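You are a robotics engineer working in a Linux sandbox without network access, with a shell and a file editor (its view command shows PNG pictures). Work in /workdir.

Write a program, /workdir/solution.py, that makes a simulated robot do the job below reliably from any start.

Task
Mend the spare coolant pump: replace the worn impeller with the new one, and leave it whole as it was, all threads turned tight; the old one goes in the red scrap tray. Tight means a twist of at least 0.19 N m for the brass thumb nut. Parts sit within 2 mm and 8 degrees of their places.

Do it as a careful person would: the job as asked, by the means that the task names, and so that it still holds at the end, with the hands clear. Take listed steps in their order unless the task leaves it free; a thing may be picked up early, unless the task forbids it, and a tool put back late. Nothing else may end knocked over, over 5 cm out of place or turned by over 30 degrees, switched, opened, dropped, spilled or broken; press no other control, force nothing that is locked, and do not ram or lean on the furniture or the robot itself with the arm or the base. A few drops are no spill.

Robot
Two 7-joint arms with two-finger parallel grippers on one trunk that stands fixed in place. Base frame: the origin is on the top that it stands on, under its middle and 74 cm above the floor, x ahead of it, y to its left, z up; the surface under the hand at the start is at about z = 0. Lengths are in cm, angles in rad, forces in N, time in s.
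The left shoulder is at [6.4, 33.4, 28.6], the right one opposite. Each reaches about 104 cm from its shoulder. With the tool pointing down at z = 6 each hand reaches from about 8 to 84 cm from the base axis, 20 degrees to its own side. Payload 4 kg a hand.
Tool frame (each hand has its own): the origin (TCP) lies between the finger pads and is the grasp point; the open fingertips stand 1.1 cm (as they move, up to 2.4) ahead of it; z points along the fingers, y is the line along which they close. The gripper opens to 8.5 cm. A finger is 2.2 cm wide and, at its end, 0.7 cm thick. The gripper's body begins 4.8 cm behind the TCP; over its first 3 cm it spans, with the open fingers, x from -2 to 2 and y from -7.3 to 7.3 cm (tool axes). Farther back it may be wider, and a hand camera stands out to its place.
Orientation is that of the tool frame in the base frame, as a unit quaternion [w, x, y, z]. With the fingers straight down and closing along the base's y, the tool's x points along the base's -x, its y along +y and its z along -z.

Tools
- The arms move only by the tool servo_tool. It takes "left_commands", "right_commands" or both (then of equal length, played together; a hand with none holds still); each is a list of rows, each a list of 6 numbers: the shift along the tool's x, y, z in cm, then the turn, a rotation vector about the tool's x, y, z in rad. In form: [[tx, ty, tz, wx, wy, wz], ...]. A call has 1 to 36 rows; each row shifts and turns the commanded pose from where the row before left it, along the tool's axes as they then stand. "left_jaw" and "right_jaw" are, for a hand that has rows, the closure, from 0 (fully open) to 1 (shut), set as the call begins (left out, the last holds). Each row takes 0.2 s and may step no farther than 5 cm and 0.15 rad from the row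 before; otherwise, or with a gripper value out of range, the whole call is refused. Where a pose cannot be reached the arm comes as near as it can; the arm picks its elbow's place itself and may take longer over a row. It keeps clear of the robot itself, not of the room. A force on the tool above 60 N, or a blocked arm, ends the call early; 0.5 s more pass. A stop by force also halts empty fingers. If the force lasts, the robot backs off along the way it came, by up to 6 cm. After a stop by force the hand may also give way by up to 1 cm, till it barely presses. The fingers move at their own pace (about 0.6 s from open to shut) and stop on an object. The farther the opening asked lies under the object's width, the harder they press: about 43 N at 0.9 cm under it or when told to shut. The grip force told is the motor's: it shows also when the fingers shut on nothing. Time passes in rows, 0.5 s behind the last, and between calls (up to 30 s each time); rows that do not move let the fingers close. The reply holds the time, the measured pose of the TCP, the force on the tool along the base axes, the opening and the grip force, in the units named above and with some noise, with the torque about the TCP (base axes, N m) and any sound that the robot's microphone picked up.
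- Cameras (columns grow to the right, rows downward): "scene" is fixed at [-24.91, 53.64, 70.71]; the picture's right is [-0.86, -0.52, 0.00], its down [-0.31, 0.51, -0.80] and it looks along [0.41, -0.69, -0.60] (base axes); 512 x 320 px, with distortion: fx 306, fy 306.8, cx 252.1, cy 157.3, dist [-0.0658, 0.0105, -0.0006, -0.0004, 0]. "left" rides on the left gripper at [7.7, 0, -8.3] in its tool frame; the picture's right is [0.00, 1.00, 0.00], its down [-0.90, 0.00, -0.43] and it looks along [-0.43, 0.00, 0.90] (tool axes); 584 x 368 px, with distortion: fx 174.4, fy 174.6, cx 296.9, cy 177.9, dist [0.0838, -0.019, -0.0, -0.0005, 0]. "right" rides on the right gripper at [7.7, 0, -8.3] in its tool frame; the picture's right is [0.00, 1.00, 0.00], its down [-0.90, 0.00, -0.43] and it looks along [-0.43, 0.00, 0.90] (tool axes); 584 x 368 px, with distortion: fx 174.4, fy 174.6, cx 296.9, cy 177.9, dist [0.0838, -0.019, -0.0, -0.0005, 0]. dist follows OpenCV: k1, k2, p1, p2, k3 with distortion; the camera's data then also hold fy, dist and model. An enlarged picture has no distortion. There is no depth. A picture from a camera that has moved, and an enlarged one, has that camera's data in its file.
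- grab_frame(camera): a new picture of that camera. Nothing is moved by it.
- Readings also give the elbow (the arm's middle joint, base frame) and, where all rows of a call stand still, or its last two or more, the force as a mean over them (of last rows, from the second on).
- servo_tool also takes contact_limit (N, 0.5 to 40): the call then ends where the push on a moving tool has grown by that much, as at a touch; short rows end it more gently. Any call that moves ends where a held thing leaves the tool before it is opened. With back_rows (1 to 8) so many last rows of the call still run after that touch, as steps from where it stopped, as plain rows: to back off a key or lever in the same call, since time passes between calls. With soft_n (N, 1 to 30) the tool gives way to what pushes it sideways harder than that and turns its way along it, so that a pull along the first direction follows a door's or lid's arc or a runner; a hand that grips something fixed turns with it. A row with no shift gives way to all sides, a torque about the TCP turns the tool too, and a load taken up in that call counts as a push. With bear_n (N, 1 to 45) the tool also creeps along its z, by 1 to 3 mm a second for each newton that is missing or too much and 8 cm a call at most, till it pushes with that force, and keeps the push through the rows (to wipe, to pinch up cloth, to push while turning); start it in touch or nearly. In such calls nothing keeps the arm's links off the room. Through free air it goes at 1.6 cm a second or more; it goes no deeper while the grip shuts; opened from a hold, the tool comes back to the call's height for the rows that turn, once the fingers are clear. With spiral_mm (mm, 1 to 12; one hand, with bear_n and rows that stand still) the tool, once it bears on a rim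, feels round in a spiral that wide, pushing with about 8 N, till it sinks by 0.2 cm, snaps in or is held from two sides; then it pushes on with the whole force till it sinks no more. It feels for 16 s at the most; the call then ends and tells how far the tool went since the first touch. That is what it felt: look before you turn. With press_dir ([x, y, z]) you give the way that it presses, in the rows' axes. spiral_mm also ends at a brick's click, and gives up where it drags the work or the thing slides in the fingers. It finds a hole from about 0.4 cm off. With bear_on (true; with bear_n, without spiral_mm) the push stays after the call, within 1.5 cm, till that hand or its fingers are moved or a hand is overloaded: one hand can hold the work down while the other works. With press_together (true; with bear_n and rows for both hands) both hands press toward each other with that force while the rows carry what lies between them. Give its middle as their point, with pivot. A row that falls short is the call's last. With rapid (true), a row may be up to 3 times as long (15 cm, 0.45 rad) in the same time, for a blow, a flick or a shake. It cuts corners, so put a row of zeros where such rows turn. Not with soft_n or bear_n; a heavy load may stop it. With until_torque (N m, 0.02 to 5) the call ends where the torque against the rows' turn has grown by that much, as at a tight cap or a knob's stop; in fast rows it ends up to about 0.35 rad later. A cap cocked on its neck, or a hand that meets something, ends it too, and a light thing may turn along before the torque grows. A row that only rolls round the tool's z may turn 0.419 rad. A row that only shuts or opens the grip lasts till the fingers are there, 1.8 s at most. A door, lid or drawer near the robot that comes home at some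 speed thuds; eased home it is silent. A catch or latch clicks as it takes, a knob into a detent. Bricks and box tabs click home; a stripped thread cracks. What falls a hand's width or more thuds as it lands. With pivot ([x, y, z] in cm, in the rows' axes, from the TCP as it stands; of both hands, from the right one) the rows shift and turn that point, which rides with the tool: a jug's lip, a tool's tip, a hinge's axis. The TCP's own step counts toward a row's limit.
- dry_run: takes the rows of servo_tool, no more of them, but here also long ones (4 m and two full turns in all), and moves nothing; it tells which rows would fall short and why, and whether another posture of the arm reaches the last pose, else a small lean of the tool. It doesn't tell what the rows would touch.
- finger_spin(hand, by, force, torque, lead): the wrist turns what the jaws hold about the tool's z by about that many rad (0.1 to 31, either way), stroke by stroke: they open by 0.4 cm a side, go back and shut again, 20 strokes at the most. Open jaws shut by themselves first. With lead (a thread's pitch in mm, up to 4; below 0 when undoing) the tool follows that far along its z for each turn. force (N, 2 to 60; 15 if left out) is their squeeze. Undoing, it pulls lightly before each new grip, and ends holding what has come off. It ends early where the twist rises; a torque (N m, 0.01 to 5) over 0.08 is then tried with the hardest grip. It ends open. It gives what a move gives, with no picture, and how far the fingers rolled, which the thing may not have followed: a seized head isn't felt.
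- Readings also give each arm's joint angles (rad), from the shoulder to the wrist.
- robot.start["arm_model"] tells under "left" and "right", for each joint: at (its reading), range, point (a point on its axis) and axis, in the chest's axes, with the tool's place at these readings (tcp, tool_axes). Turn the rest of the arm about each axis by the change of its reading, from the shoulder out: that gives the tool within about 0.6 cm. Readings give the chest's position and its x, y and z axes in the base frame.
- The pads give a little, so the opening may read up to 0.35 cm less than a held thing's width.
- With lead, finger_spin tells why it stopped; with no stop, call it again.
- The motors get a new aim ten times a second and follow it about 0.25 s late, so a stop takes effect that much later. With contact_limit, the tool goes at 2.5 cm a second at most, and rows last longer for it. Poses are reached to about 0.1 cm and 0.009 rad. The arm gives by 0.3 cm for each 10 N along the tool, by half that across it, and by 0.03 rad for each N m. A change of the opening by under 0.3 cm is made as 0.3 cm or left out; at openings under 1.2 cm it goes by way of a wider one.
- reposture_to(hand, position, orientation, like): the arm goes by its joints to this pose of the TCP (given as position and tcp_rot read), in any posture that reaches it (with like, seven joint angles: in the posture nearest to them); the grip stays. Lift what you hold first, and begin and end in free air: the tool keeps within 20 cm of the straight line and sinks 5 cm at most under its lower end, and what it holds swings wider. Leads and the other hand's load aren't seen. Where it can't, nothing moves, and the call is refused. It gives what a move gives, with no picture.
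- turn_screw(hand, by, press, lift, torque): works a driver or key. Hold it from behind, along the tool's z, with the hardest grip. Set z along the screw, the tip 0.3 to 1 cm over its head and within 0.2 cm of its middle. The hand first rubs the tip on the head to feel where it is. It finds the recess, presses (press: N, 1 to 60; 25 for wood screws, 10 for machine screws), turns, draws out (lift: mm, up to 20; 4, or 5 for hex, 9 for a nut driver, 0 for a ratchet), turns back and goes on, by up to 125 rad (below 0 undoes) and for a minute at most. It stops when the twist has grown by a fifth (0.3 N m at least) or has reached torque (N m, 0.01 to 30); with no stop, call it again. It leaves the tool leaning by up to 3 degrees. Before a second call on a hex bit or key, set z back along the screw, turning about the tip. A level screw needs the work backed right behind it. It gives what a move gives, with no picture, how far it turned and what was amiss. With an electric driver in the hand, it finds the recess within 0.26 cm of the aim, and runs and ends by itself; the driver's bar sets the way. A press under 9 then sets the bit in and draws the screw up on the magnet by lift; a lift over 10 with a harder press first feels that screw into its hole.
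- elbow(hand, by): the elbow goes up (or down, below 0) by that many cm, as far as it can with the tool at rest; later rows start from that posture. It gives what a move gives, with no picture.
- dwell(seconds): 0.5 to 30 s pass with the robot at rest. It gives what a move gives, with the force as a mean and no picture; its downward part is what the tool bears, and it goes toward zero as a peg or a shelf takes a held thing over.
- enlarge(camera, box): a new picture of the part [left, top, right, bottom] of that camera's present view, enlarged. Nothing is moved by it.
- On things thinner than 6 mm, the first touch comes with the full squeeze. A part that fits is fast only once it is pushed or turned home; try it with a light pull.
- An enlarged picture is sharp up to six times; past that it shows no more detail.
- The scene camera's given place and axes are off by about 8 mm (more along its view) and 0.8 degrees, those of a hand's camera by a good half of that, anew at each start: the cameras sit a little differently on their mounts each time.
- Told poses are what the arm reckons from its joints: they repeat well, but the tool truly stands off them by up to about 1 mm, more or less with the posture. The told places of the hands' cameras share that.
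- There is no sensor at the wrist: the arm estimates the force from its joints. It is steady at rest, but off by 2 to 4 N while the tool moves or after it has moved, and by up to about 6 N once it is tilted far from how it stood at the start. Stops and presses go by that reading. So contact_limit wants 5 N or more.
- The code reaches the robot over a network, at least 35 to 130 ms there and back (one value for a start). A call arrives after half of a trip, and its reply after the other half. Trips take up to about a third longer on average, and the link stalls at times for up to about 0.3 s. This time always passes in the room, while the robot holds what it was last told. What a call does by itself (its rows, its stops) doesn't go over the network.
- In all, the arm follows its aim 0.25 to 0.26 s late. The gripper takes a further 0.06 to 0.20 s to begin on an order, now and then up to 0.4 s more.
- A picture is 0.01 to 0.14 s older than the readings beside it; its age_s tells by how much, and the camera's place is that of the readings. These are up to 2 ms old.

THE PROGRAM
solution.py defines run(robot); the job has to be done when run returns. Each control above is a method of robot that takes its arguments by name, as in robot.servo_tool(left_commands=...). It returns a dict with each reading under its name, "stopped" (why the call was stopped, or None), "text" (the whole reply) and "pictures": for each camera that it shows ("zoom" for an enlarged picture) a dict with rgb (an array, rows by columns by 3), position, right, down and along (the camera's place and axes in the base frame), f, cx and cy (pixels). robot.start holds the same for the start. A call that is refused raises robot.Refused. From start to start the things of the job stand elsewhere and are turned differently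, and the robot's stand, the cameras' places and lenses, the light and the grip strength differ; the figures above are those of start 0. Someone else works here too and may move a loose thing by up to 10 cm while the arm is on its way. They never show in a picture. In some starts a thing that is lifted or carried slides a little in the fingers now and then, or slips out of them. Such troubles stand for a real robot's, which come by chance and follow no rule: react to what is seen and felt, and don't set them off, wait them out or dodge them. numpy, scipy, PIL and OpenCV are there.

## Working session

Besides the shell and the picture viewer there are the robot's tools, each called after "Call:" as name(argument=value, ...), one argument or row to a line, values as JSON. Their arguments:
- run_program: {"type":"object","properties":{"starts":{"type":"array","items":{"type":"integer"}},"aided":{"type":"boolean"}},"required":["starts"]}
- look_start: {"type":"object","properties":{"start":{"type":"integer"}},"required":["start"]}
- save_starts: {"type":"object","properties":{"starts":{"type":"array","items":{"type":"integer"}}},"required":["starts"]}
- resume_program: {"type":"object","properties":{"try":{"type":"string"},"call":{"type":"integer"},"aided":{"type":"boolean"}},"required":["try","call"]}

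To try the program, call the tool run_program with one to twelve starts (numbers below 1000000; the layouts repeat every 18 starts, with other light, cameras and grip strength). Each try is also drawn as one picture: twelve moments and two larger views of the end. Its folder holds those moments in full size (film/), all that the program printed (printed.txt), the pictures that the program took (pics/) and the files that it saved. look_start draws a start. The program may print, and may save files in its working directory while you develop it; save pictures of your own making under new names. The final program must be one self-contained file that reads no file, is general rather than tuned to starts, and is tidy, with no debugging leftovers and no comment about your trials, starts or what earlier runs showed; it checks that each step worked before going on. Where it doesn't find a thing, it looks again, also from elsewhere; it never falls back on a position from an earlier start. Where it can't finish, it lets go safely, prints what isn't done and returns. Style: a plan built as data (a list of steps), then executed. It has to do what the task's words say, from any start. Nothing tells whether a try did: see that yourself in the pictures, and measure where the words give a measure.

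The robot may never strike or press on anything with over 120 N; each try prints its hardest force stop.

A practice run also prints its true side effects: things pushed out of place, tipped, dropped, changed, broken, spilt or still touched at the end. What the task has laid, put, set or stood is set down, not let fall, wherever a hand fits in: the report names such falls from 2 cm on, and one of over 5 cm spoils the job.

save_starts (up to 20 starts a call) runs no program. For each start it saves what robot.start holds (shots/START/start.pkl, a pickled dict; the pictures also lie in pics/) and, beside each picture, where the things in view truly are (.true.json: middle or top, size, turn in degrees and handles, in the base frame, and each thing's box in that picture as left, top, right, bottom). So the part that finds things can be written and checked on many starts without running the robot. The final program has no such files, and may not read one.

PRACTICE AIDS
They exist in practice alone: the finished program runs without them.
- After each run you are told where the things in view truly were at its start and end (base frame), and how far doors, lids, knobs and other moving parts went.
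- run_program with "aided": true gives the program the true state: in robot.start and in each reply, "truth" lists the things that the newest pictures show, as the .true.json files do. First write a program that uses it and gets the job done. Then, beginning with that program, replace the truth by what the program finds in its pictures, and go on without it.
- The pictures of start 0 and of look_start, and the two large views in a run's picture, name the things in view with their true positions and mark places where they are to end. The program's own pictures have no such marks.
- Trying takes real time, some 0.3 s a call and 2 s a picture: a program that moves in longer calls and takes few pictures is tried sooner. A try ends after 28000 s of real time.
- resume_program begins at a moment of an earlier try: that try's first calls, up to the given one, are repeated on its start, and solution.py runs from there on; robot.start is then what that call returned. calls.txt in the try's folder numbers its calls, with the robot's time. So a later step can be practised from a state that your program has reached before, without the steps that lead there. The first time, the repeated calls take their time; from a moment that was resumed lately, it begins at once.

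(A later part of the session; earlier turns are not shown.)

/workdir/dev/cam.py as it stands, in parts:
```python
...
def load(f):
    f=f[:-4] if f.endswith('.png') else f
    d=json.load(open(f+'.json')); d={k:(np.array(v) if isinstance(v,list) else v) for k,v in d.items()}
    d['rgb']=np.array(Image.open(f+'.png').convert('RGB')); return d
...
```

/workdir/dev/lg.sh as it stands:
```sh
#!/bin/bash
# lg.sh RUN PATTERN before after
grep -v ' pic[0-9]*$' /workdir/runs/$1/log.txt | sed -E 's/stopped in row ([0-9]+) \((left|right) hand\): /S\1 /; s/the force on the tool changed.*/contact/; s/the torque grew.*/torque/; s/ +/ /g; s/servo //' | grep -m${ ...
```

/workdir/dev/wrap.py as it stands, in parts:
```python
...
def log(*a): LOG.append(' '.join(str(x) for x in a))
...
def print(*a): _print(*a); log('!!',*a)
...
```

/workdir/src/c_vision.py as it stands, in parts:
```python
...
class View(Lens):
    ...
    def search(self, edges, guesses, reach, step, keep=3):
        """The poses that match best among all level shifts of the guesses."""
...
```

```bash
cd /workdir && cat > /tmp/a.py <<'E'
import pickle,glob,numpy as np
for r in sorted(glob.glob('/workdir/runs/02[58]_*')):
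    P=pickle.load(open(r+'/pics.pkl','rb')); last={}; out=[]
    for n,k,p,R,mp,mR,g,T in P:
        for t in T:
            nm=t['name']
            if nm in('brass thumb nut',): continue
            c=np.array(t.get('centre',t.get('top')))
            if nm in last and np.linalg.norm(c-last[nm])>0.25 and c[2]<3 and last[nm][2]<3: out.append(f'#{n} {nm} {last[nm]}->{c}')
            last[nm]=c
    print(r[-11:],out)
print(set(t['name'] for x in P for t in x[-1]))
E
python3 /tmp/a.py; W=170 dev/lg.sh 028_start2 '== step 7' 0 32 | sed "s/\['head pan[^]]*\]'\]\?//" | tail -20
```

```text
/025_start0 ['#19 red scrap tray [ 9.3 17.2  0.4]->[ 9.3 17.2  1.5]', '#23 red scrap tray [ 9.3 17.2  1.5]->[ 9.3 17.2  0.4]', '#23 red scrap tray [ 9.3 17.2  0.4]->[ 9.3 17.2  1.5]', '#27 red scrap tray [ 9.3 17.2  1.5]->[ 9.3 17.2  0.4]', '#27 red scrap tray [ 9.3 17.2  0.4]->[ 9.3 17.2  1.5]', '#31 red scrap tray [ 9.3 17.2  1.5]->[ 9.3 17.2  0.4]', '#31 red scrap tray [ 9.3 17.2  0.4]->[ 9.3 17.2  1.5]', '#35 red scrap tray [ 9.3 17.2  1.5]->[ 9.3 17.2  0.4]', '#35 red scrap tray [ 9.3 17.2  0.4]->[ 9.3 17.2  1.5]', '#39 red scrap tray [ 9.3 17.2  1.5]->[ 9.3 17.2  0.4]', '#39 red scrap tray [ 9.3 17.2  0.4]->[ 9.3 17.2  1.5]', '#43 red scrap tray [ 9.3 17.2  1.5]->[ 9.3 17.2  0.4]', '#43 red scrap tray [ 9.3 17.2  0.4]->[ 9.3 17.2  1.5]', '#78 red scrap tray [ 9.3 17.2  1.5]->[ 9.3 17.2  0.4]', '#78 red scrap tray [ 9.3 17.2  0.4]->[ 9.3 17.2  1.5]', '#85 red scrap tray [ 9.3 17.2  1.5]->[ 9.3 17.2  0.4]', '#85 red scrap tray [ 9.3 17.2  0.4]->[ 9.3 17.2  1.5]', '#118 red scrap tray [ 9.3 17.2  1.5]->[ 9.3 17.2  0.4]', '#118 red scrap tray [ 9.3 17.2  0.4]->[ 9.3 17.2  1.5]', '#125 red scrap tray [ 9.3 17.2  1.5]->[ 9.3 17.2  0.4]', '#125 red scrap tray [ 9.3 17.2  0.4]->[ 9.3 17.2  1.5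]', '#135 red scrap tray [ 9.3 17.2  1.5]->[ 9.3 17.2  0.4]', '#135 red scrap tray [ 9.3 17.2  0.4]->[ 9.3 17.2  1.5]', '#142 red scrap tray [ 9.3 17.2  1.5]->[ 9.3 17.2  0.4]', '#142 red scrap tray [ 9.3 17.2  0.4]->[ 9.3 17.2  1.5]', '#151 red scrap tray [ 9.3 17.2  1.5]->[ 9.3 17.2  0.4]', '#151 red scrap tray [ 9.3 17.2  0.4]->[ 9.3 17.2  1.5]', '#158 red scrap tray [ 9.3 17.2  1.5]->[ 9.3 17.2  0.4]', '#158 red scrap tray [ 9.3 17.2  0.4]->[ 9.3 17.2  1.5]', '#167 red scrap tray [ 9.3 17.2  1.5]->[ 9.3 17.2  0.4]', '#167 red scrap tray [ 9.3 17.2  0.4]->[ 9.3 17.2  1.5]', '#175 red scrap tray [ 9.3 17.2  1.5]->[ 9.3 17.2  0.4]', '#175 red scrap tray [ 9.3 17.2  0.4]->[ 9.3 17.2  1.5]', '#178 red scrap tray [ 9.3 17.2  1.5]->[ 9.3 17.2  0.4]', '#178 red scrap tray [ 9.3 17.2  0.4]->[ 9.3 17.2  1.5]', '#183 red scrap tray [ 9.3 17.2  1.5]->[ 9.3 17.2  0.4]', '#183 red scrap tray [ 9.3 17.2  0.4]->[ 9.3 17.2  1.5]', '#187 red scrap tray [ 9.3 17.2  1.5]->[ 9.3 17.2  0.4]', '#187 red scrap tray [ 9.3 17.2  0.4]->[ 9.3 17.2  1.5]', '#195 red scrap tray [ 9.3 17.2  1.5]->[ 9.3 17.2  0.4]', '#195 red scrap tray [ 9.3 17.2  0.4]->[ 9.3 17.2  1.5]', '#203 red scrap tray [ 9.3 17.2  1.5]->[ 9.3 17.2  0.4]', '#203 red scrap tray [ 9.3 17.2  0.4]->[ 9.3 17.2  1.5]', '#207 red scrap tray [ 9.3 17.2  1.5]->[ 9.3 17.2  0.4]', '#207 red scrap tray [ 9.3 17.2  0.4]->[ 9.3 17.2  1.5]', '#215 red scrap tray [ 9.3 17.2  1.5]->[ 9.3 17.2  0.4]', '#215 red scrap tray [ 9.3 17.2  0.4]->[ 9.3 17.2  1.5]', '#228 red scrap tray [ 9.3 17.2  1.5]->[ 9.3 17.2  0.4]', '#228 red scrap tray [ 9.3 17.2  0.4]->[ 9.3 17.2  1.5]', '#232 red scrap tray [ 9.3 17.2  1.5]->[ 9.3 17.2  0.4]', '#232 red scrap tray [ 9.3 17.2  0.4]->[ 9.3 17.2  1.5]', '#240 red scrap tray [ 9.3 17.2  1.5]->[ 9.3 17.2  0.4]',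 '#240 red scrap tray [ 9.3 17.2  0.4]->[ 9.3 17.2  1.5]', '#248 red scrap tray [ 9.3 17.2  1.5]->[ 9.3 17.2  0.4]', '#248 red scrap tray [ 9.3 17.2  0.4]->[ 9.3 17.2  1.5]', '#252 red scrap tray [ 9.3 17.2  1.5]->[ 9.3 17.2  0.4]', '#252 red scrap tray [ 9.3 17.2  0.4]->[ 9.3 17.2  1.5]', '#261 red scrap tray [ 9.3 17.2  1.5]->[ 9.3 17.2  0.4]', '#261 red scrap tray [ 9.3 17.2  0.4]->[ 9.3 17.2  1.5]', '#302 red scrap tray [ 9.3 17.2  1.5]->[ 9.3 17.2  0.4]', '#302 red scrap tray [ 9.3 17.2  0.4]->[ 9.3 17.2  1.5]', '#306 red scrap tray [ 9.3 17.2  1.5]->[ 9.3 17.2  0.4]', '#306 red scrap tray [ 9.3 17.2  0.4]->[ 9.3 17.2  1.5]', '#318 red scrap tray [ 9.3 17.2  1.5]->[ 9.3 17.2  0.4]', '#318 red scrap tray [ 9.3 17.2  0.4]->[ 9.3 17.2  1.5]', '#320 red scrap tray [ 9.3 17.2  1.5]->[ 9.3 17.2  0.4]', '#320 red scrap tray [ 9.3 17.2  0.4]->[ 9.3 17.2  1.5]', '#324 red scrap tray [ 9.3 17.2  1.5]->[ 9.3 17.2  0.4]', '#324 red scrap tray [ 9.3 17.2  0.4]->[ 9.3 17.2  1.5]', '#328 red scrap tray [ 9.3 17.2  1.5]->[ 9.3 17.2  0.4]', '#328 red scrap tray [ 9.3 17.2  0.4]->[ 9.3 17.2  1.5]', '#336 red scrap tray [ 9.3 17.2  1.5]->[ 9.3 17.2  0.4]', '#336 red scrap tray [ 9.3 17.2  0.4]->[ 9.3 17.2  1.5]', '#380 red scrap tray [ 9.3 17.2  1.5]->[ 9.3 17.2  0.4]', '#380 red scrap tray [ 9.3 17.2  0.4]->[ 9.3 17.2  1.5]', '#382 red scrap tray [ 9.3 17.2  1.5]->[ 9.3 17.2  0.4]', '#382 red scrap tray [ 9.3 17.2  0.4]->[ 9.3 17.2  1.5]', '#384 red scrap tray [ 9.3 17.2  1.5]->[ 9.3 17.2  0.4]', '#384 red scrap tray [ 9.3 17.2  0.4]->[ 9.3 17.2  1.5]']
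/025_start1 ['#19 red scrap tray [ 11.3 -17.    0.4]->[ 11.3 -17.    1.5]', '#23 red scrap tray [ 11.3 -17.    1.5]->[ 11.3 -17.    0.4]', '#23 red scrap tray [ 11.3 -17.    0.4]->[ 11.3 -17.    1.5]', '#27 red scrap tray [ 11.3 -17.    1.5]->[ 11.3 -17.    0.4]', '#27 red scrap tray [ 11.3 -17.    0.4]->[ 11.3 -17.    1.5]', '#31 red scrap tray [ 11.3 -17.    1.5]->[ 11.3 -17.    0.4]', '#31 red scrap tray [ 11.3 -17.    0.4]->[ 11.3 -17.    1.5]', '#35 red scrap tray [ 11.3 -17.    1.5]->[ 11.3 -17.    0.4]', '#35 red scrap tray [ 11.3 -17.    0.4]->[ 11.3 -17.    1.5]', '#39 red scrap tray [ 11.3 -17.    1.5]->[ 11.3 -17.    0.4]', '#39 red scrap tray [ 11.3 -17.    0.4]->[ 11.3 -17.    1.5]', '#43 red scrap tray [ 11.3 -17.    1.5]->[ 11.3 -17.    0.4]', '#43 red scrap tray [ 11.3 -17.    0.4]->[ 11.3 -17.    1.5]', '#77 red scrap tray [ 11.3 -17.    1.5]->[ 11.3 -17.    0.4]', '#77 red scrap tray [ 11.3 -17.    0.4]->[ 11.3 -17.    1.5]', '#84 red scrap tray [ 11.3 -17.    1.5]->[ 11.3 -17.    0.4]', '#84 red scrap tray [ 11.3 -17.    0.4]->[ 11.3 -17.    1.5]', '#125 red scrap tray [ 11.3 -17.    1.5]->[ 11.3 -17.    0.4]', '#125 red scrap tray [ 11.3 -17.    0.4]->[ 11.3 -17.    1.5]', '#132 red scrap tray [ 11.3 -17.    1.5]->[ 11.3 -17.    0.4]', '#132 red scrap tray [ 11.3 -17.    0.4]->[ 11.3 -17.    1.5]', '#142 red scrap tray [ 11.3 -17.    1.5]->[ 11.3 -17.    0.4]', '#159 red scrap tray [ 11.3 -17.    0.4]->[ 11.3 -17.    1.5]', '#166 red scrap tray [ 11.3 -17.    1.5]->[ 11.3 -17.    0.4]', '#166 red scrap tray [ 11.3 -17.    0.4]->[ 11.3 -17.    1.5]', '#175 red scrap tray [ 11.3 -17.    1.5]->[ 11.3 -17.    0.4]', '#175 red scrap tray [ 11.3 -17.    0.4]->[ 11.3 -17.    1.5]', '#183 red scrap tray [ 11.3 -17.    1.5]->[ 11.3 -17.    0.4]', '#183 red scrap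 tray [ 11.3 -17.    0.4]->[ 11.3 -17.    1.5]', '#186 red scrap tray [ 11.3 -17.    1.5]->[ 11.3 -17.    0.4]', '#186 red scrap tray [ 11.3 -17.    0.4]->[ 11.3 -17.    1.5]', '#191 red scrap tray [ 11.3 -17.    1.5]->[ 11.3 -17.    0.4]', '#191 red scrap tray [ 11.3 -17.    0.4]->[ 11.3 -17.    1.5]', '#196 red scrap tray [ 11.3 -17.    1.5]->[ 11.3 -17.    0.4]', '#196 red scrap tray [ 11.3 -17.    0.4]->[ 11.3 -17.    1.5]', '#244 red scrap tray [ 11.3 -17.    1.5]->[ 11.3 -17.    0.4]', '#244 red scrap tray [ 11.3 -17.    0.4]->[ 11.3 -17.    1.5]', '#250 red scrap tray [ 11.3 -17.    1.5]->[ 11.3 -17.    0.4]', '#250 red scrap tray [ 11.3 -17.    0.4]->[ 11.3 -17.    1.5]', '#300 red scrap tray [ 11.3 -17.    1.5]->[ 11.3 -17.    0.4]', '#300 red scrap tray [ 11.3 -17.    0.4]->[ 11.3 -17.    1.5]', '#306 red scrap tray [ 11.3 -17.    1.5]->[ 11.3 -17.    0.4]', '#306 red scrap tray [ 11.3 -17.    0.4]->[ 11.3 -17.    1.5]', '#360 red scrap tray [ 11.3 -17.    1.5]->[ 11.3 -17.    0.4]', '#360 red scrap tray [ 11.3 -17.    0.4]->[ 11.3 -17.    1.5]', '#366 red scrap tray [ 11.3 -17.    1.5]->[ 11.3 -17.    0.4]', '#366 red scrap tray [ 11.3 -17.    0.4]->[ 11.3 -17.    1.5]', '#419 red scrap tray [ 11.3 -17.    1.5]->[ 11.3 -17.    0.4]', '#419 red scrap tray [ 11.3 -17.    0.4]->[ 11.3 -17.    1.5]', '#425 red scrap tray [ 11.3 -17.    1.5]->[ 11.3 -17.    0.4]', '#425 red scrap tray [ 11.3 -17.    0.4]->[ 11.3 -17.    1.5]']
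025_start12 ['#3 red scrap tray [18.7 -5.3  0.4]->[18.7 -5.3  1.5]', '#5 red scrap tray [18.7 -5.3  1.5]->[18.7 -5.3  0.4]', '#5 red scrap tray [18.7 -5.3  0.4]->[18.7 -5.3  1.5]', '#9 red scrap tray [18.7 -5.3  1.5]->[18.7 -5.3  0.4]', '#9 red scrap tray [18.7 -5.3  0.4]->[18.7 -5.3  1.5]', '#12 red scrap tray [18.7 -5.3  1.5]->[18.7 -5.3  0.4]', '#12 red scrap tray [18.7 -5.3  0.4]->[18.7 -5.3  1.5]', '#14 red scrap tray [18.7 -5.3  1.5]->[18.7 -5.3  0.4]', '#14 red scrap tray [18.7 -5.3  0.4]->[18.7 -5.3  1.5]', '#15 red scrap tray [18.7 -5.3  1.5]->[18.7 -5.3  0.4]', '#15 red scrap tray [18.7 -5.3  0.4]->[18.7 -5.3  1.5]', '#19 red scrap tray [18.7 -5.3  1.5]->[18.7 -5.3  0.4]', '#19 red scrap tray [18.7 -5.3  0.4]->[18.7 -5.3  1.5]', '#35 red scrap tray [18.7 -5.3  1.5]->[18.7 -5.3  0.4]', '#35 red scrap tray [18.7 -5.3  0.4]->[18.7 -5.3  1.5]', '#39 red scrap tray [18.7 -5.3  1.5]->[18.7 -5.3  0.4]', '#39 red scrap tray [18.7 -5.3  0.4]->[18.7 -5.3  1.5]', '#43 red scrap tray [18.7 -5.3  1.5]->[18.7 -5.3  0.4]', '#43 red scrap tray [18.7 -5.3  0.4]->[18.7 -5.3  1.5]', '#47 red scrap tray [18.7 -5.3  1.5]->[18.7 -5.3  0.4]', '#47 red scrap tray [18.7 -5.3  0.4]->[18.7 -5.3  1.5]', '#51 red scrap tray [18.7 -5.3  1.5]->[18.7 -5.3  0.4]', '#51 red scrap tray [18.7 -5.3  0.4]->[18.7 -5.3  1.5]', '#55 red scrap tray [18.7 -5.3  1.5]->[18.7 -5.3  0.4]', '#55 red scrap tray [18.7 -5.3  0.4]->[18.7 -5.3  1.5]', '#88 red scrap tray [18.7 -5.3  1.5]->[18.7 -5.3  0.4]', '#88 red scrap tray [18.7 -5.3  0.4]->[18.7 -5.3  1.5]', '#95 red scrap tray [18.7 -5.3  1.5]->[18.7 -5.3  0.4]', '#95 red scrap tray [18.7 -5.3  0.4]->[18.7 -5.3  1.5]', '#165 red scrap tray [18.7 -5.3  1.5]->[18.7 -5.3  0.4]', '#165 red scrap tray [18.7 -5.3  0.4]->[18.7 -5.3  1.5]', '#172 red scrap tray [18.7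 -5.3  1.5]->[18.7 -5.3  0.4]', '#172 red scrap tray [18.7 -5.3  0.4]->[18.7 -5.3  1.5]', '#183 red scrap tray [18.7 -5.3  1.5]->[18.7 -5.3  0.4]', '#183 red scrap tray [18.7 -5.3  0.4]->[18.7 -5.3  1.5]', '#190 red scrap tray [18.7 -5.3  1.5]->[18.7 -5.3  0.4]', '#190 red scrap tray [18.7 -5.3  0.4]->[18.7 -5.3  1.5]', '#201 red scrap tray [18.7 -5.3  1.5]->[18.7 -5.3  0.4]', '#201 red scrap tray [18.7 -5.3  0.4]->[18.7 -5.3  1.5]', '#208 red scrap tray [18.7 -5.3  1.5]->[18.7 -5.3  0.4]', '#208 red scrap tray [18.7 -5.3  0.4]->[18.7 -5.3  1.5]', '#219 red scrap tray [18.7 -5.3  1.5]->[18.7 -5.3  0.4]', '#219 red scrap tray [18.7 -5.3  0.4]->[18.7 -5.3  1.5]', '#222 red scrap tray [18.7 -5.3  1.5]->[18.7 -5.3  0.4]', '#222 red scrap tray [18.7 -5.3  0.4]->[18.7 -5.3  1.5]', '#230 red scrap tray [18.7 -5.3  1.5]->[18.7 -5.3  0.4]', '#230 red scrap tray [18.7 -5.3  0.4]->[18.7 -5.3  1.5]', '#233 red scrap tray [18.7 -5.3  1.5]->[18.7 -5.3  0.4]', '#233 red scrap tray [18.7 -5.3  0.4]->[18.7 -5.3  1.5]', '#237 red scrap tray [18.7 -5.3  1.5]->[18.7 -5.3  0.4]', '#257 red scrap tray [18.7 -5.3  0.4]->[18.7 -5.3  1.5]', '#264 red scrap tray [18.7 -5.3  1.5]->[18.7 -5.3  0.4]', '#264 red scrap tray [18.7 -5.3  0.4]->[18.7 -5.3  1.5]', '#268 red scrap tray [18.7 -5.3  1.5]->[18.7 -5.3  0.4]', '#268 red scrap tray [18.7 -5.3  0.4]->[18.7 -5.3  1.5]', '#276 red scrap tray [18.7 -5.3  1.5]->[18.7 -5.3  0.4]', '#276 red scrap tray [18.7 -5.3  0.4]->[18.7 -5.3  1.5]', '#285 red scrap tray [18.7 -5.3  1.5]->[18.7 -5.3  0.4]', '#285 red scrap tray [18.7 -5.3  0.4]->[18.7 -5.3  1.5]', '#289 red scrap tray [18.7 -5.3  1.5]->[18.7 -5.3  0.4]', '#289 red scrap tray [18.7 -5.3  0.4]->[18.7 -5.3  1.5]', '#300 red scrap tray [18.7 -5.3  1.5]->[18.7 -5.3  0.4]', '#300 red scrap tray [18.7 -5.3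  0.4]->[18.7 -5.3  1.5]', '#314 red scrap tray [18.7 -5.3  1.5]->[18.7 -5.3  0.4]', '#314 red scrap tray [18.7 -5.3  0.4]->[18.7 -5.3  1.5]', '#318 red scrap tray [18.7 -5.3  1.5]->[18.7 -5.3  0.4]', '#318 red scrap tray [18.7 -5.3  0.4]->[18.7 -5.3  1.5]', '#328 red scrap tray [18.7 -5.3  1.5]->[18.7 -5.3  0.4]', '#328 red scrap tray [18.7 -5.3  0.4]->[18.7 -5.3  1.5]', '#336 red scrap tray [18.7 -5.3  1.5]->[18.7 -5.3  0.4]', '#336 red scrap tray [18.7 -5.3  0.4]->[18.7 -5.3  1.5]', '#340 red scrap tray [18.7 -5.3  1.5]->[18.7 -5.3  0.4]', '#340 red scrap tray [18.7 -5.3  0.4]->[18.7 -5.3  1.5]', '#349 red scrap tray [18.7 -5.3  1.5]->[18.7 -5.3  0.4]', '#349 red scrap tray [18.7 -5.3  0.4]->[18.7 -5.3  1.5]', '#426 red scrap tray [18.7 -5.3  1.5]->[18.7 -5.3  0.4]', '#426 red scrap tray [18.7 -5.3  0.4]->[18.7 -5.3  1.5]', '#430 red scrap tray [18.7 -5.3  1.5]->[18.7 -5.3  0.4]', '#430 red scrap tray [18.7 -5.3  0.4]->[18.7 -5.3  1.5]', '#440 red scrap tray [18.7 -5.3  1.5]->[18.7 -5.3  0.4]', '#440 red scrap tray [18.7 -5.3  0.4]->[18.7 -5.3  1.5]', '#487 red scrap tray [18.7 -5.3  1.5]->[18.7 -5.3  0.4]', '#487 red scrap tray [18.7 -5.3  0.4]->[18.7 -5.3  1.5]', '#489 red scrap tray [18.7 -5.3  1.5]->[18.7 -5.3  0.4]', '#489 red scrap tray [18.7 -5.3  0.4]->[18.7 -5.3  1.5]', '#491 red scrap tray [18.7 -5.3  1.5]->[18.7 -5.3  0.4]', '#491 red scrap tray [18.7 -5.3  0.4]->[18.7 -5.3  1.5]']
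/025_start7 ['#19 red scrap tray [  1.  -16.2   0.4]->[  1.  -16.2   1.5]', '#23 red scrap tray [  1.  -16.2   1.5]->[  1.  -16.2   0.4]', '#23 red scrap tray [  1.  -16.2   0.4]->[  1.  -16.2   1.5]', '#27 red scrap tray [  1.  -16.2   1.5]->[  1.  -16.2   0.4]', '#27 red scrap tray [  1.  -16.2   0.4]->[  1.  -16.2   1.5]', '#31 red scrap tray [  1.  -16.2   1.5]->[  1.  -16.2   0.4]', '#31 red scrap tray [  1.  -16.2   0.4]->[  1.  -16.2   1.5]', '#35 red scrap tray [  1.  -16.2   1.5]->[  1.  -16.2   0.4]', '#35 red scrap tray [  1.  -16.2   0.4]->[  1.  -16.2   1.5]', '#39 red scrap tray [  1.  -16.2   1.5]->[  1.  -16.2   0.4]', '#39 red scrap tray [  1.  -16.2   0.4]->[  1.  -16.2   1.5]', '#43 red scrap tray [  1.  -16.2   1.5]->[  1.  -16.2   0.4]', '#43 red scrap tray [  1.  -16.2   0.4]->[  1.  -16.2   1.5]', '#76 red scrap tray [  1.  -16.2   1.5]->[  1.  -16.2   0.4]', '#76 red scrap tray [  1.  -16.2   0.4]->[  1.  -16.2   1.5]', '#83 red scrap tray [  1.  -16.2   1.5]->[  1.  -16.2   0.4]', '#83 red scrap tray [  1.  -16.2   0.4]->[  1.  -16.2   1.5]', '#118 red scrap tray [  1.  -16.2   1.5]->[  1.  -16.2   0.4]', '#134 red scrap tray [  1.  -16.2   0.4]->[  1.  -16.2   1.5]', '#141 red scrap tray [  1.  -16.2   1.5]->[  1.  -16.2   0.4]', '#141 red scrap tray [  1.  -16.2   0.4]->[  1.  -16.2   1.5]', '#152 red scrap tray [  1.  -16.2   1.5]->[  1.  -16.2   0.4]', '#152 red scrap tray [  1.  -16.2   0.4]->[  1.  -16.2   1.5]', '#159 red scrap tray [  1.  -16.2   1.5]->[  1.  -16.2   0.4]', '#159 red scrap tray [  1.  -16.2   0.4]->[  1.  -16.2   1.5]', '#168 red scrap tray [  1.  -16.2   1.5]->[  1.  -16.2   0.4]', '#168 red scrap tray [  1.  -16.2   0.4]->[  1.  -16.2   1.5]', '#171 red scrap tray [  1.  -16.2   1.5]->[  1.  -16.2   0.4]', '#171 red scrap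 tray [  1.  -16.2   0.4]->[  1.  -16.2   1.5]', '#179 red scrap tray [  1.  -16.2   1.5]->[  1.  -16.2   0.4]', '#179 red scrap tray [  1.  -16.2   0.4]->[  1.  -16.2   1.5]', '#182 red scrap tray [  1.  -16.2   1.5]->[  1.  -16.2   0.4]', '#182 red scrap tray [  1.  -16.2   0.4]->[  1.  -16.2   1.5]', '#185 red scrap tray [  1.  -16.2   1.5]->[  1.  -16.2   0.4]', '#185 red scrap tray [  1.  -16.2   0.4]->[  1.  -16.2   1.5]', '#189 red scrap tray [  1.  -16.2   1.5]->[  1.  -16.2   0.4]', '#189 red scrap tray [  1.  -16.2   0.4]->[  1.  -16.2   1.5]', '#193 red scrap tray [  1.  -16.2   1.5]->[  1.  -16.2   0.4]', '#193 red scrap tray [  1.  -16.2   0.4]->[  1.  -16.2   1.5]', '#201 red scrap tray [  1.  -16.2   1.5]->[  1.  -16.2   0.4]', '#201 red scrap tray [  1.  -16.2   0.4]->[  1.  -16.2   1.5]', '#209 red scrap tray [  1.  -16.2   1.5]->[  1.  -16.2   0.4]', '#209 red scrap tray [  1.  -16.2   0.4]->[  1.  -16.2   1.5]', '#213 red scrap tray [  1.  -16.2   1.5]->[  1.  -16.2   0.4]', '#213 red scrap tray [  1.  -16.2   0.4]->[  1.  -16.2   1.5]', '#221 red scrap tray [  1.  -16.2   1.5]->[  1.  -16.2   0.4]', '#221 red scrap tray [  1.  -16.2   0.4]->[  1.  -16.2   1.5]', '#235 red scrap tray [  1.  -16.2   1.5]->[  1.  -16.2   0.4]', '#235 red scrap tray [  1.  -16.2   0.4]->[  1.  -16.2   1.5]', '#239 red scrap tray [  1.  -16.2   1.5]->[  1.  -16.2   0.4]', '#239 red scrap tray [  1.  -16.2   0.4]->[  1.  -16.2   1.5]', '#248 red scrap tray [  1.  -16.2   1.5]->[  1.  -16.2   0.4]', '#248 red scrap tray [  1.  -16.2   0.4]->[  1.  -16.2   1.5]', '#255 red scrap tray [  1.  -16.2   1.5]->[  1.  -16.2   0.4]', '#255 red scrap tray [  1.  -16.2   0.4]->[  1.  -16.2   1.5]', '#260 red scrap tray [  1.  -16.2   1.5]->[  1.  -16.2   0.4]', '#260 red scrap tray [  1.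  -16.2   0.4]->[  1.  -16.2   1.5]', '#264 red scrap tray [  1.  -16.2   1.5]->[  1.  -16.2   0.4]', '#264 red scrap tray [  1.  -16.2   0.4]->[  1.  -16.2   1.5]', '#273 red scrap tray [  1.  -16.2   1.5]->[  1.  -16.2   0.4]', '#273 red scrap tray [  1.  -16.2   0.4]->[  1.  -16.2   1.5]', '#282 red scrap tray [  1.  -16.2   1.5]->[  1.  -16.2   0.4]', '#295 red scrap tray [  1.  -16.2   0.4]->[  1.  -16.2   1.5]', '#338 red scrap tray [  1.  -16.2   1.5]->[  1.  -16.2   0.4]', '#338 red scrap tray [  1.  -16.2   0.4]->[  1.  -16.2   1.5]', '#342 red scrap tray [  1.  -16.2   1.5]->[  1.  -16.2   0.4]', '#342 red scrap tray [  1.  -16.2   0.4]->[  1.  -16.2   1.5]', '#350 red scrap tray [  1.  -16.2   1.5]->[  1.  -16.2   0.4]', '#350 red scrap tray [  1.  -16.2   0.4]->[  1.  -16.2   1.5]', '#392 red scrap tray [  1.  -16.2   1.5]->[  1.  -16.2   0.4]', '#392 red scrap tray [  1.  -16.2   0.4]->[  1.  -16.2   1.5]', '#394 red scrap tray [  1.  -16.2   1.5]->[  1.  -16.2   0.4]', '#394 red scrap tray [  1.  -16.2   0.4]->[  1.  -16.2   1.5]', '#396 red scrap tray [  1.  -16.2   1.5]->[  1.  -16.2   0.4]', '#396 red scrap tray [  1.  -16.2   0.4]->[  1.  -16.2   1.5]']
< truncated lines 5-14 >
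....4 -15.1   0.4]', '#262 red scrap tray [  6.4 -15.1   0.4]->[  6.4 -15.1   1.5]', '#269 red scrap tray [  6.4 -15.1   1.5]->[  6.4 -15.1   0.4]', '#269 red scrap tray [  6.4 -15.1   0.4]->[  6.4 -15.1   1.5]', '#273 red scrap tray [  6.4 -15.1   1.5]->[  6.4 -15.1   0.4]', '#273 red scrap tray [  6.4 -15.1   0.4]->[  6.4 -15.1   1.5]', '#281 red scrap tray [  6.4 -15.1   1.5]->[  6.4 -15.1   0.4]', '#281 red scrap tray [  6.4 -15.1   0.4]->[  6.4 -15.1   1.5]', '#288 red scrap tray [  6.4 -15.1   1.5]->[  6.4 -15.1   0.4]', '#288 red scrap tray [  6.4 -15.1   0.4]->[  6.4 -15.1   1.5]', '#292 red scrap tray [  6.4 -15.1   1.5]->[  6.4 -15.1   0.4]', '#292 red scrap tray [  6.4 -15.1   0.4]->[  6.4 -15.1   1.5]', '#300 red scrap tray [  6.4 -15.1   1.5]->[  6.4 -15.1   0.4]', '#300 red scrap tray [  6.4 -15.1   0.4]->[  6.4 -15.1   1.5]', '#307 red scrap tray [  6.4 -15.1   1.5]->[  6.4 -15.1   0.4]', '#307 red scrap tray [  6.4 -15.1   0.4]->[  6.4 -15.1   1.5]']
/028_start8 ['#19 red scrap tray [ 7.5 16.4  0.4]->[ 7.5 16.4  1.5]', '#23 red scrap tray [ 7.5 16.4  1.5]->[ 7.5 16.4  0.4]', '#23 red scrap tray [ 7.5 16.4  0.4]->[ 7.5 16.4  1.5]', '#27 red scrap tray [ 7.5 16.4  1.5]->[ 7.5 16.4  0.4]', '#27 red scrap tray [ 7.5 16.4  0.4]->[ 7.5 16.4  1.5]', '#31 red scrap tray [ 7.5 16.4  1.5]->[ 7.5 16.4  0.4]', '#31 red scrap tray [ 7.5 16.4  0.4]->[ 7.5 16.4  1.5]', '#35 red scrap tray [ 7.5 16.4  1.5]->[ 7.5 16.4  0.4]', '#35 red scrap tray [ 7.5 16.4  0.4]->[ 7.5 16.4  1.5]', '#39 red scrap tray [ 7.5 16.4  1.5]->[ 7.5 16.4  0.4]', '#39 red scrap tray [ 7.5 16.4  0.4]->[ 7.5 16.4  1.5]', '#43 red scrap tray [ 7.5 16.4  1.5]->[ 7.5 16.4  0.4]', '#43 red scrap tray [ 7.5 16.4  0.4]->[ 7.5 16.4  1.5]', '#76 red scrap tray [ 7.5 16.4  1.5]->[ 7.5 16.4  0.4]', '#76 red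 scrap tray [ 7.5 16.4  0.4]->[ 7.5 16.4  1.5]', '#83 red scrap tray [ 7.5 16.4  1.5]->[ 7.5 16.4  0.4]', '#83 red scrap tray [ 7.5 16.4  0.4]->[ 7.5 16.4  1.5]', '#116 red scrap tray [ 7.5 16.4  1.5]->[ 7.5 16.4  0.4]', '#116 red scrap tray [ 7.5 16.4  0.4]->[ 7.5 16.4  1.5]', '#123 red scrap tray [ 7.5 16.4  1.5]->[ 7.5 16.4  0.4]', '#123 red scrap tray [ 7.5 16.4  0.4]->[ 7.5 16.4  1.5]', '#132 red scrap tray [ 7.5 16.4  1.5]->[ 7.5 16.4  0.4]', '#132 red scrap tray [ 7.5 16.4  0.4]->[ 7.5 16.4  1.5]', '#139 red scrap tray [ 7.5 16.4  1.5]->[ 7.5 16.4  0.4]', '#139 red scrap tray [ 7.5 16.4  0.4]->[ 7.5 16.4  1.5]', '#148 red scrap tray [ 7.5 16.4  1.5]->[ 7.5 16.4  0.4]', '#148 red scrap tray [ 7.5 16.4  0.4]->[ 7.5 16.4  1.5]', '#155 red scrap tray [ 7.5 16.4  1.5]->[ 7.5 16.4  0.4]', '#155 red scrap tray [ 7.5 16.4  0.4]->[ 7.5 16.4  1.5]', '#168 red scrap tray [ 7.5 16.4  1.5]->[ 7.5 16.4  0.4]', '#168 red scrap tray [ 7.5 16.4  0.4]->[ 7.5 16.4  1.5]', '#170 red scrap tray [ 7.5 16.4  1.5]->[ 7.5 16.4  0.4]', '#170 red scrap tray [ 7.5 16.4  0.4]->[ 7.5 16.4  1.5]', '#172 red scrap tray [ 7.5 16.4  1.5]->[ 7.5 16.4  0.4]', '#172 red scrap tray [ 7.5 16.4  0.4]->[ 7.5 16.4  1.5]', '#175 red scrap tray [ 7.5 16.4  1.5]->[ 7.5 16.4  0.4]', '#175 red scrap tray [ 7.5 16.4  0.4]->[ 7.5 16.4  1.5]', '#177 red scrap tray [ 7.5 16.4  1.5]->[ 7.5 16.4  0.4]', '#177 red scrap tray [ 7.5 16.4  0.4]->[ 7.5 16.4  1.5]', '#180 red scrap tray [ 7.5 16.4  1.5]->[ 7.5 16.4  0.4]', '#194 red scrap tray [ 7.5 16.4  0.4]->[ 7.5 16.4  1.5]', '#196 red scrap tray [ 7.5 16.4  1.5]->[ 7.5 16.4  0.4]', '#196 red scrap tray [ 7.5 16.4  0.4]->[ 7.5 16.4  1.5]', '#198 red scrap tray [ 7.5 16.4  1.5]->[ 7.5 16.4  0.4]', '#198 red scrap tray [ 7.5 16.4  0.4]->[ 7.5 16.4  1.5]', '#201 red scrap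 tray [ 7.5 16.4  1.5]->[ 7.5 16.4  0.4]', '#215 red scrap tray [ 7.5 16.4  0.4]->[ 7.5 16.4  1.5]', '#217 red scrap tray [ 7.5 16.4  1.5]->[ 7.5 16.4  0.4]', '#217 red scrap tray [ 7.5 16.4  0.4]->[ 7.5 16.4  1.5]', '#219 red scrap tray [ 7.5 16.4  1.5]->[ 7.5 16.4  0.4]', '#219 red scrap tray [ 7.5 16.4  0.4]->[ 7.5 16.4  1.5]', '#222 red scrap tray [ 7.5 16.4  1.5]->[ 7.5 16.4  0.4]', '#222 red scrap tray [ 7.5 16.4  0.4]->[ 7.5 16.4  1.5]', '#224 red scrap tray [ 7.5 16.4  1.5]->[ 7.5 16.4  0.4]', '#224 red scrap tray [ 7.5 16.4  0.4]->[ 7.5 16.4  1.5]', '#226 red scrap tray [ 7.5 16.4  1.5]->[ 7.5 16.4  0.4]', '#226 red scrap tray [ 7.5 16.4  0.4]->[ 7.5 16.4  1.5]', '#229 red scrap tray [ 7.5 16.4  1.5]->[ 7.5 16.4  0.4]', '#243 red scrap tray [ 7.5 16.4  0.4]->[ 7.5 16.4  1.5]', '#245 red scrap tray [ 7.5 16.4  1.5]->[ 7.5 16.4  0.4]', '#245 red scrap tray [ 7.5 16.4  0.4]->[ 7.5 16.4  1.5]', '#247 red scrap tray [ 7.5 16.4  1.5]->[ 7.5 16.4  0.4]', '#247 red scrap tray [ 7.5 16.4  0.4]->[ 7.5 16.4  1.5]', '#250 red scrap tray [ 7.5 16.4  1.5]->[ 7.5 16.4  0.4]', '#264 red scrap tray [ 7.5 16.4  0.4]->[ 7.5 16.4  1.5]', '#266 red scrap tray [ 7.5 16.4  1.5]->[ 7.5 16.4  0.4]', '#266 red scrap tray [ 7.5 16.4  0.4]->[ 7.5 16.4  1.5]', '#268 red scrap tray [ 7.5 16.4  1.5]->[ 7.5 16.4  0.4]', '#268 red scrap tray [ 7.5 16.4  0.4]->[ 7.5 16.4  1.5]', '#271 red scrap tray [ 7.5 16.4  1.5]->[ 7.5 16.4  0.4]', '#271 red scrap tray [ 7.5 16.4  0.4]->[ 7.5 16.4  1.5]', '#273 red scrap tray [ 7.5 16.4  1.5]->[ 7.5 16.4  0.4]', '#273 red scrap tray [ 7.5 16.4  0.4]->[ 7.5 16.4  1.5]', '#275 red scrap tray [ 7.5 16.4  1.5]->[ 7.5 16.4  0.4]', '#275 red scrap tray [ 7.5 16.4  0.4]->[ 7.5 16.4  1.5]', '#278 red scrap tray [ 7.5 16.4  1.5]->[ 7.5 16.4  0.4]', '#292 red scrap tray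 [ 7.5 16.4  0.4]->[ 7.5 16.4  1.5]', '#294 red scrap tray [ 7.5 16.4  1.5]->[ 7.5 16.4  0.4]', '#294 red scrap tray [ 7.5 16.4  0.4]->[ 7.5 16.4  1.5]', '#296 red scrap tray [ 7.5 16.4  1.5]->[ 7.5 16.4  0.4]', '#296 red scrap tray [ 7.5 16.4  0.4]->[ 7.5 16.4  1.5]', '#299 red scrap tray [ 7.5 16.4  1.5]->[ 7.5 16.4  0.4]', '#313 red scrap tray [ 7.5 16.4  0.4]->[ 7.5 16.4  1.5]', '#315 red scrap tray [ 7.5 16.4  1.5]->[ 7.5 16.4  0.4]', '#315 red scrap tray [ 7.5 16.4  0.4]->[ 7.5 16.4  1.5]', '#317 red scrap tray [ 7.5 16.4  1.5]->[ 7.5 16.4  0.4]', '#317 red scrap tray [ 7.5 16.4  0.4]->[ 7.5 16.4  1.5]', '#320 red scrap tray [ 7.5 16.4  1.5]->[ 7.5 16.4  0.4]', '#320 red scrap tray [ 7.5 16.4  0.4]->[ 7.5 16.4  1.5]', '#322 red scrap tray [ 7.5 16.4  1.5]->[ 7.5 16.4  0.4]', '#322 red scrap tray [ 7.5 16.4  0.4]->[ 7.5 16.4  1.5]', '#324 red scrap tray [ 7.5 16.4  1.5]->[ 7.5 16.4  0.4]', '#324 red scrap tray [ 7.5 16.4  0.4]->[ 7.5 16.4  1.5]', '#327 red scrap tray [ 7.5 16.4  1.5]->[ 7.5 16.4  0.4]', '#341 red scrap tray [ 7.5 16.4  0.4]->[ 7.5 16.4  1.5]', '#343 red scrap tray [ 7.5 16.4  1.5]->[ 7.5 16.4  0.4]', '#343 red scrap tray [ 7.5 16.4  0.4]->[ 7.5 16.4  1.5]', '#345 red scrap tray [ 7.5 16.4  1.5]->[ 7.5 16.4  0.4]', '#345 red scrap tray [ 7.5 16.4  0.4]->[ 7.5 16.4  1.5]', '#348 red scrap tray [ 7.5 16.4  1.5]->[ 7.5 16.4  0.4]']
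/028_start9 ['#19 red scrap tray [17.6 15.3  0.4]->[17.6 15.3  1.5]', '#23 red scrap tray [17.6 15.3  1.5]->[17.6 15.3  0.4]', '#23 red scrap tray [17.6 15.3  0.4]->[17.6 15.3  1.5]', '#27 red scrap tray [17.6 15.3  1.5]->[17.6 15.3  0.4]', '#27 red scrap tray [17.6 15.3  0.4]->[17.6 15.3  1.5]', '#31 red scrap tray [17.6 15.3  1.5]->[17.6 15.3  0.4]', '#31 red scrap tray [17.6 15.3  0.4]->[17.6 15.3  1.5]', '#35 red scrap tray [17.6 15.3  1.5]->[17.6 15.3  0.4]', '#35 red scrap tray [17.6 15.3  0.4]->[17.6 15.3  1.5]', '#39 red scrap tray [17.6 15.3  1.5]->[17.6 15.3  0.4]', '#39 red scrap tray [17.6 15.3  0.4]->[17.6 15.3  1.5]', '#43 red scrap tray [17.6 15.3  1.5]->[17.6 15.3  0.4]', '#43 red scrap tray [17.6 15.3  0.4]->[17.6 15.3  1.5]', '#76 red scrap tray [17.6 15.3  1.5]->[17.6 15.3  0.4]', '#76 red scrap tray [17.6 15.3  0.4]->[17.6 15.3  1.5]', '#83 red scrap tray [17.6 15.3  1.5]->[17.6 15.3  0.4]', '#83 red scrap tray [17.6 15.3  0.4]->[17.6 15.3  1.5]', '#132 red scrap tray [17.6 15.3  1.5]->[17.6 15.3  0.4]', '#132 red scrap tray [17.6 15.3  0.4]->[17.6 15.3  1.5]', '#139 red scrap tray [17.6 15.3  1.5]->[17.6 15.3  0.4]', '#139 red scrap tray [17.6 15.3  0.4]->[17.6 15.3  1.5]', '#148 red scrap tray [17.6 15.3  1.5]->[17.6 15.3  0.4]', '#148 red scrap tray [17.6 15.3  0.4]->[17.6 15.3  1.5]', '#155 red scrap tray [17.6 15.3  1.5]->[17.6 15.3  0.4]', '#155 red scrap tray [17.6 15.3  0.4]->[17.6 15.3  1.5]', '#164 red scrap tray [17.6 15.3  1.5]->[17.6 15.3  0.4]', '#164 red scrap tray [17.6 15.3  0.4]->[17.6 15.3  1.5]', '#167 red scrap tray [17.6 15.3  1.5]->[17.6 15.3  0.4]', '#167 red scrap tray [17.6 15.3  0.4]->[17.6 15.3  1.5]', '#175 red scrap tray [17.6 15.3  1.5]->[17.6 15.3  0.4]', '#175 red scrap tray [17.6 15.3  0.4]->[17.6 15.3  1.5]', '#178 red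 scrap tray [17.6 15.3  1.5]->[17.6 15.3  0.4]', '#178 red scrap tray [17.6 15.3  0.4]->[17.6 15.3  1.5]', '#182 red scrap tray [17.6 15.3  1.5]->[17.6 15.3  0.4]', '#182 red scrap tray [17.6 15.3  0.4]->[17.6 15.3  1.5]', '#186 red scrap tray [17.6 15.3  1.5]->[17.6 15.3  0.4]', '#186 red scrap tray [17.6 15.3  0.4]->[17.6 15.3  1.5]', '#193 red scrap tray [17.6 15.3  1.5]->[17.6 15.3  0.4]', '#193 red scrap tray [17.6 15.3  0.4]->[17.6 15.3  1.5]', '#200 red scrap tray [17.6 15.3  1.5]->[17.6 15.3  0.4]', '#200 red scrap tray [17.6 15.3  0.4]->[17.6 15.3  1.5]', '#204 red scrap tray [17.6 15.3  1.5]->[17.6 15.3  0.4]', '#204 red scrap tray [17.6 15.3  0.4]->[17.6 15.3  1.5]', '#212 red scrap tray [17.6 15.3  1.5]->[17.6 15.3  0.4]', '#212 red scrap tray [17.6 15.3  0.4]->[17.6 15.3  1.5]', '#220 red scrap tray [17.6 15.3  1.5]->[17.6 15.3  0.4]', '#220 red scrap tray [17.6 15.3  0.4]->[17.6 15.3  1.5]', '#228 red scrap tray [17.6 15.3  1.5]->[17.6 15.3  0.4]', '#228 red scrap tray [17.6 15.3  0.4]->[17.6 15.3  1.5]', '#241 red scrap tray [17.6 15.3  1.5]->[17.6 15.3  0.4]', '#241 red scrap tray [17.6 15.3  0.4]->[17.6 15.3  1.5]', '#249 red scrap tray [17.6 15.3  1.5]->[17.6 15.3  0.4]', '#249 red scrap tray [17.6 15.3  0.4]->[17.6 15.3  1.5]', '#260 red scrap tray [17.6 15.3  1.5]->[17.6 15.3  0.4]', '#260 red scrap tray [17.6 15.3  0.4]->[17.6 15.3  1.5]', '#271 red scrap tray [17.6 15.3  1.5]->[17.6 15.3  0.4]', '#271 red scrap tray [17.6 15.3  0.4]->[17.6 15.3  1.5]', '#315 red scrap tray [17.6 15.3  1.5]->[17.6 15.3  0.4]', '#315 red scrap tray [17.6 15.3  0.4]->[17.6 15.3  1.5]', '#323 red scrap tray [17.6 15.3  1.5]->[17.6 15.3  0.4]', '#323 red scrap tray [17.6 15.3  0.4]->[17.6 15.3  1.5]', '#368 red scrap tray [17.6 15.3  1.5]->[17.6 15.3  0.4]', '#368 red scrap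 tray [17.6 15.3  0.4]->[17.6 15.3  1.5]', '#370 red scrap tray [17.6 15.3  1.5]->[17.6 15.3  0.4]', '#370 red scrap tray [17.6 15.3  0.4]->[17.6 15.3  1.5]', '#372 red scrap tray [17.6 15.3  1.5]->[17.6 15.3  0.4]', '#372 red scrap tray [17.6 15.3  0.4]->[17.6 15.3  1.5]']
{'new impeller', 'white shaft cap', 'small blue bin', 'worn impeller', 'pump cover', 'brass thumb nut', 'red scrap tray', 'leaflet'}
 #216 t402.5 r 1 [13.77 4.98 14.62] y-0.1 t0.3 F [ 0.5 -1. 1.4] g 2.92 0 e67 ['heard: snap']
 #217 t403.6 r 3 [13.83 4.99 18.6 ] y-0.1 t0.2 F [-0.8 -2. 1.2] g 2.92 0 e68 
== step 8 press the shaft cap home at call 217 t 403.6 cpu 13
 #219 t405.0 r 1 [13.81 4.92 18.56] y0.2 t0.5 F [-1.4 -2. 2. ] g 0.0 30 e68 
 #220 t406.1 r 3 [13.79 4.98 16.44] y0.2 t0.1 F [-0.6 -1.4 1.6] g 0.0 31 e68 
 #221 t410.4 r 19 [13.81 5.03 15.86] y0.2 t0.1 F [-0.9 -2.3 2.8] g 0.0 32 e68 ['S18 contact
 #222 t411.1 r 1 [13.75 4.87 18.62] y-0.3 t0.0 F [-0.6 0.5 1.3] g 0.0 31 e68 
== step 9 put on the cover at call 222 t 411.1 cpu 13
 #224 t413.4 r 8 [26.01 -0.09 35.98] y-0.3 t0.1 F [-0.8 -1. -0.7] g 0.0 30 e70 
 #225 t416.7 repos l 0 [51.98 50.1 66.72] y172.5 t41.7 F [-2.1 0.5 -2.9] g 8.52 0 e69 
 #227 t420.6 r 15 [ 3. 17.95 7.46] y0.1 t0.0 F [ 0. -0.8 1.2] g 5.12 0 e60 
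 locate cover_edges [ 3. 18.04 -0.02] y90.1 t0.1 sup 0.93 d [-0.01 0.01 -0.02]
 inspect cover [ 3. 18.04 0. ] y90.1 t0.0 true [([3.0, 18.1, 1.8], 90.0, 0)]
 #230 t422.8 r 1 [ 3. 18.02 6.42] y0.1 t0.0 F [ 0.6 -1.6 0.3] g 5.12 0 e59 
 #231 t425.0 r 8 [ 3.02 17.96 3.49] y0.1 t0.0 F [-0.7 0.2 1. ] g 5.12 0 e58 
 #232 t426.6 r 1 [ 3.02 17.98 3.52] y0.1 t0.1 F [-0.9 -0.2 1.2] g 3.76 42 e58 
 #233 t427.8 r 3 [ 3.05 18. 4.52] y0.1 t0.0 F [-0.5 -0.5 -1.2] g 3.76 41 e58 
 #235 t430.6 r 11 [13.73 4.84 18.75] y0.1 t0.0 F [-0.7 0.5 -0.1] g 3.76 42 e68 
 locate cover_edges [13.74 4.84 15.27] y90.1 t0.1 sup 0.85 d [ 0.04 -0.08 -0. ]
 held [0.02 0.02 3.52] y-90.0 t0.1 true [([13.7, 4.9, 17.1], 90.0, 0)]
```

```bash
cd /workdir
python3 - <<'E'
import pickle
P=pickle.load(open('/workdir/runs/028_start3/pics.pkl','rb'))
seen={}
for x in P:
    for t in x[-1]: seen.setdefault(t['name'],t)
for n in ('small blue bin','leaflet'): print(seen.get(n))
E
W=150 dev/lg.sh 028_start2 '== step 8' 5 0 | sed "s/\['head pan[^]]*\]'\]\?//"; grep -c . runs/028_start13/log.txt; grep -n ' dry \|== step' runs/028_start13/log.txt | awk '/== step/{print c, $0; c=0; next}{c++}' | cut -c1-90 | grep -v '^0 '; grep -m1 ' dry ' runs/028_start13/log.txt | cut -c1-220;  grep -n ' dry \|== step' runs/028_start5/log.txt | awk '/== step/{print c, $0; c=0; next}{c++}' | cut -c1-90 | grep -v '^0 '; grep -m1 ' dry ' runs/028_start5/log.txt | cut -c1-220
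```

```text
{'name': 'small blue bin', 'centre': [52.2, 36.0, 5.0], 'size': [20.0, 15.0, 10.0], 'yaw': -86.0, 'tilt': 0, 'foot_top_z': [0.0, 10.0]}
{'name': 'leaflet', 'centre': [32.9, -43.3, 13.3], 'size': [42.0, 19.3, 26.5], 'yaw': -88.0, 'tilt': 0, 'foot_top_z': [0.0, 26.5]}
 held [-0.02 0.03 2.6 ] y-89.8 t0.4 true [([13.8, 5.1, 15.4], 90.0, 0)]
 #214 t398.5 r 1 [13.81 4.99 15.73] y-0.1 t0.2 F [ 0.8 -1.9 1.4] g 1.56 42 e68 
 #215 t401.5 r 11 [13.77 4.98 14.63] y-0.1 t0.2 F [ 0.3 -1.2 2.6] g 1.56 42 e67 ['S11 contact
 #216 t402.5 r 1 [13.77 4.98 14.62] y-0.1 t0.3 F [ 0.5 -1. 1.4] g 2.92 0 e67 ['heard: snap']
 #217 t403.6 r 3 [13.83 4.99 18.6 ] y-0.1 t0.2 F [-0.8 -2. 1.2] g 2.92 0 e68 
== step 8 press the shaft cap home at call 217 t 403.6 cpu 13
509
 1:== step 0 find the pump, the tray and the new impeller at call 0 t 0 cpu 0
144 184:== step 1 unscrew the near nut at call 187 t 66.6 cpu 8
6 302:== step 5 put the worn impeller in the scrap tray at call 313 t 358.9 cpu 12
  #1 dry 28 the other arm; short by 0.6 cm and 0.105 rad; no clear posture reaches the last pose from here; it does with the tool turned by [0.262, 0.0, 0.0] rad about the base axes)
 1:== step 0 find the pump, the tray and the new impeller at call 0 t 0 cpu 0
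28 245:== step 7 put on the shaft cap at call 257 t 430.4 cpu 16
  #193 dry 13 left hand would fall short: row 11 (row 11: the arm would meet the other arm; short by 0.5 cm and 0.0 rad; another posture of the arm reaches the last pose)
```

```bash
cd /workdir && cat > dev/contacts.py <<'E'
import sys,re,glob
for pat in sys.argv[1:]:
  for r in sorted(glob.glob(f'/workdir/runs/{pat}')):
    out=[]
    for l in open(r+'/log.txt'):
        if l.startswith('== step'): out.append('|')
        elif l.startswith('!!') and 'done' not in l: out.append('!')
        elif 'force on the tool changed' in l: out.append(re.search(r'\[\s*\S+\s+\S+\s+(\S+?)\s*\]',l).group(1))
    print(r[-8:].rjust(8),' '.join(out)[:200])
E
python3 dev/contacts.py '028_*' '025_*'
```

```text
8_start1 | | 2.69 | 2.61 | 3.55 | 2.62 | 4.76 | 13.34 | 14.67 | | 14.48 | 15.07 | | |
_start10 | | ! | 2.71 | 3.53 | 2.72 | 4.68 | 13.36 | ! ! ! ! ! !
_start11 | | 2.72 | 2.65 | 3.59 | ! | 4.42 | ! 13.31 | 14.67 | 15.76 | 14.38 | | 15.07 | |
_start13 | | 2.72 | 2.74 | 3.45 | 2.7 | 4.43 | | 14.72 | | 14.45 | | | |
_start16 | | 2.68 | 2.8 | 3.54 | 2.63 | ! ! ! ! ! !
8_start2 | | 2.7 | 2.74 | 3.65 | 2.73 | 4.71 | 13.26 | 14.63 | 15.86 | 14.43 | | | |
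8_start3 | | 2.74 | 2.72 | 3.58 | 2.75 | 4.42 | | 14.68 | | 14.44 | | | |
8_start4 | | 2.66 | 2.7 | 3.61 | 2.69 | 4.42 | 13.34 | 14.69 | | 14.4 | 15.04 | | |
8_start5 | | 2.7 | 2.64 | 3.53 | 2.7 | 4.73 | 4.28 13.31 | | | 14.45 | | | |
8_start6 | | 2.87 | 2.72 | 3.5 | | 4.87 | 4.24 ! 3.97 ! 4.03 ! 4.05 ! 4.1 ! 4.06 !
8_start8 | | 2.75 | 2.72 | 3.64 | 2.69 | ! ! ! ! ! !
8_start9 | | 2.74 | 2.61 | 3.5 | 2.66 | 4.53 | 4.22 13.41 | 14.74 | | 14.51 | | 15.06 | |
5_start0 | | 3.03 | 2.54 | 3.49 | 2.64 | 4.94 | | 14.76 | | 14.47 | | ! 15.04 | |
5_start1 | | 2.63 | 2.8 | 3.63 | 2.66 | 4.82 | ! ! ! ! ! !
_start12 | | 2.58 | | 3.42 | 2.75 | 4.42 | ! 4.34 | 14.72 | | 14.38 | 15.2 | | |
5_start7 | | 2.77 | 3.01 | 3.58 | 2.7 | 4.53 | 13.37 | 14.72 | | ! 3.57 | 15.07 | 15.13 | |
```

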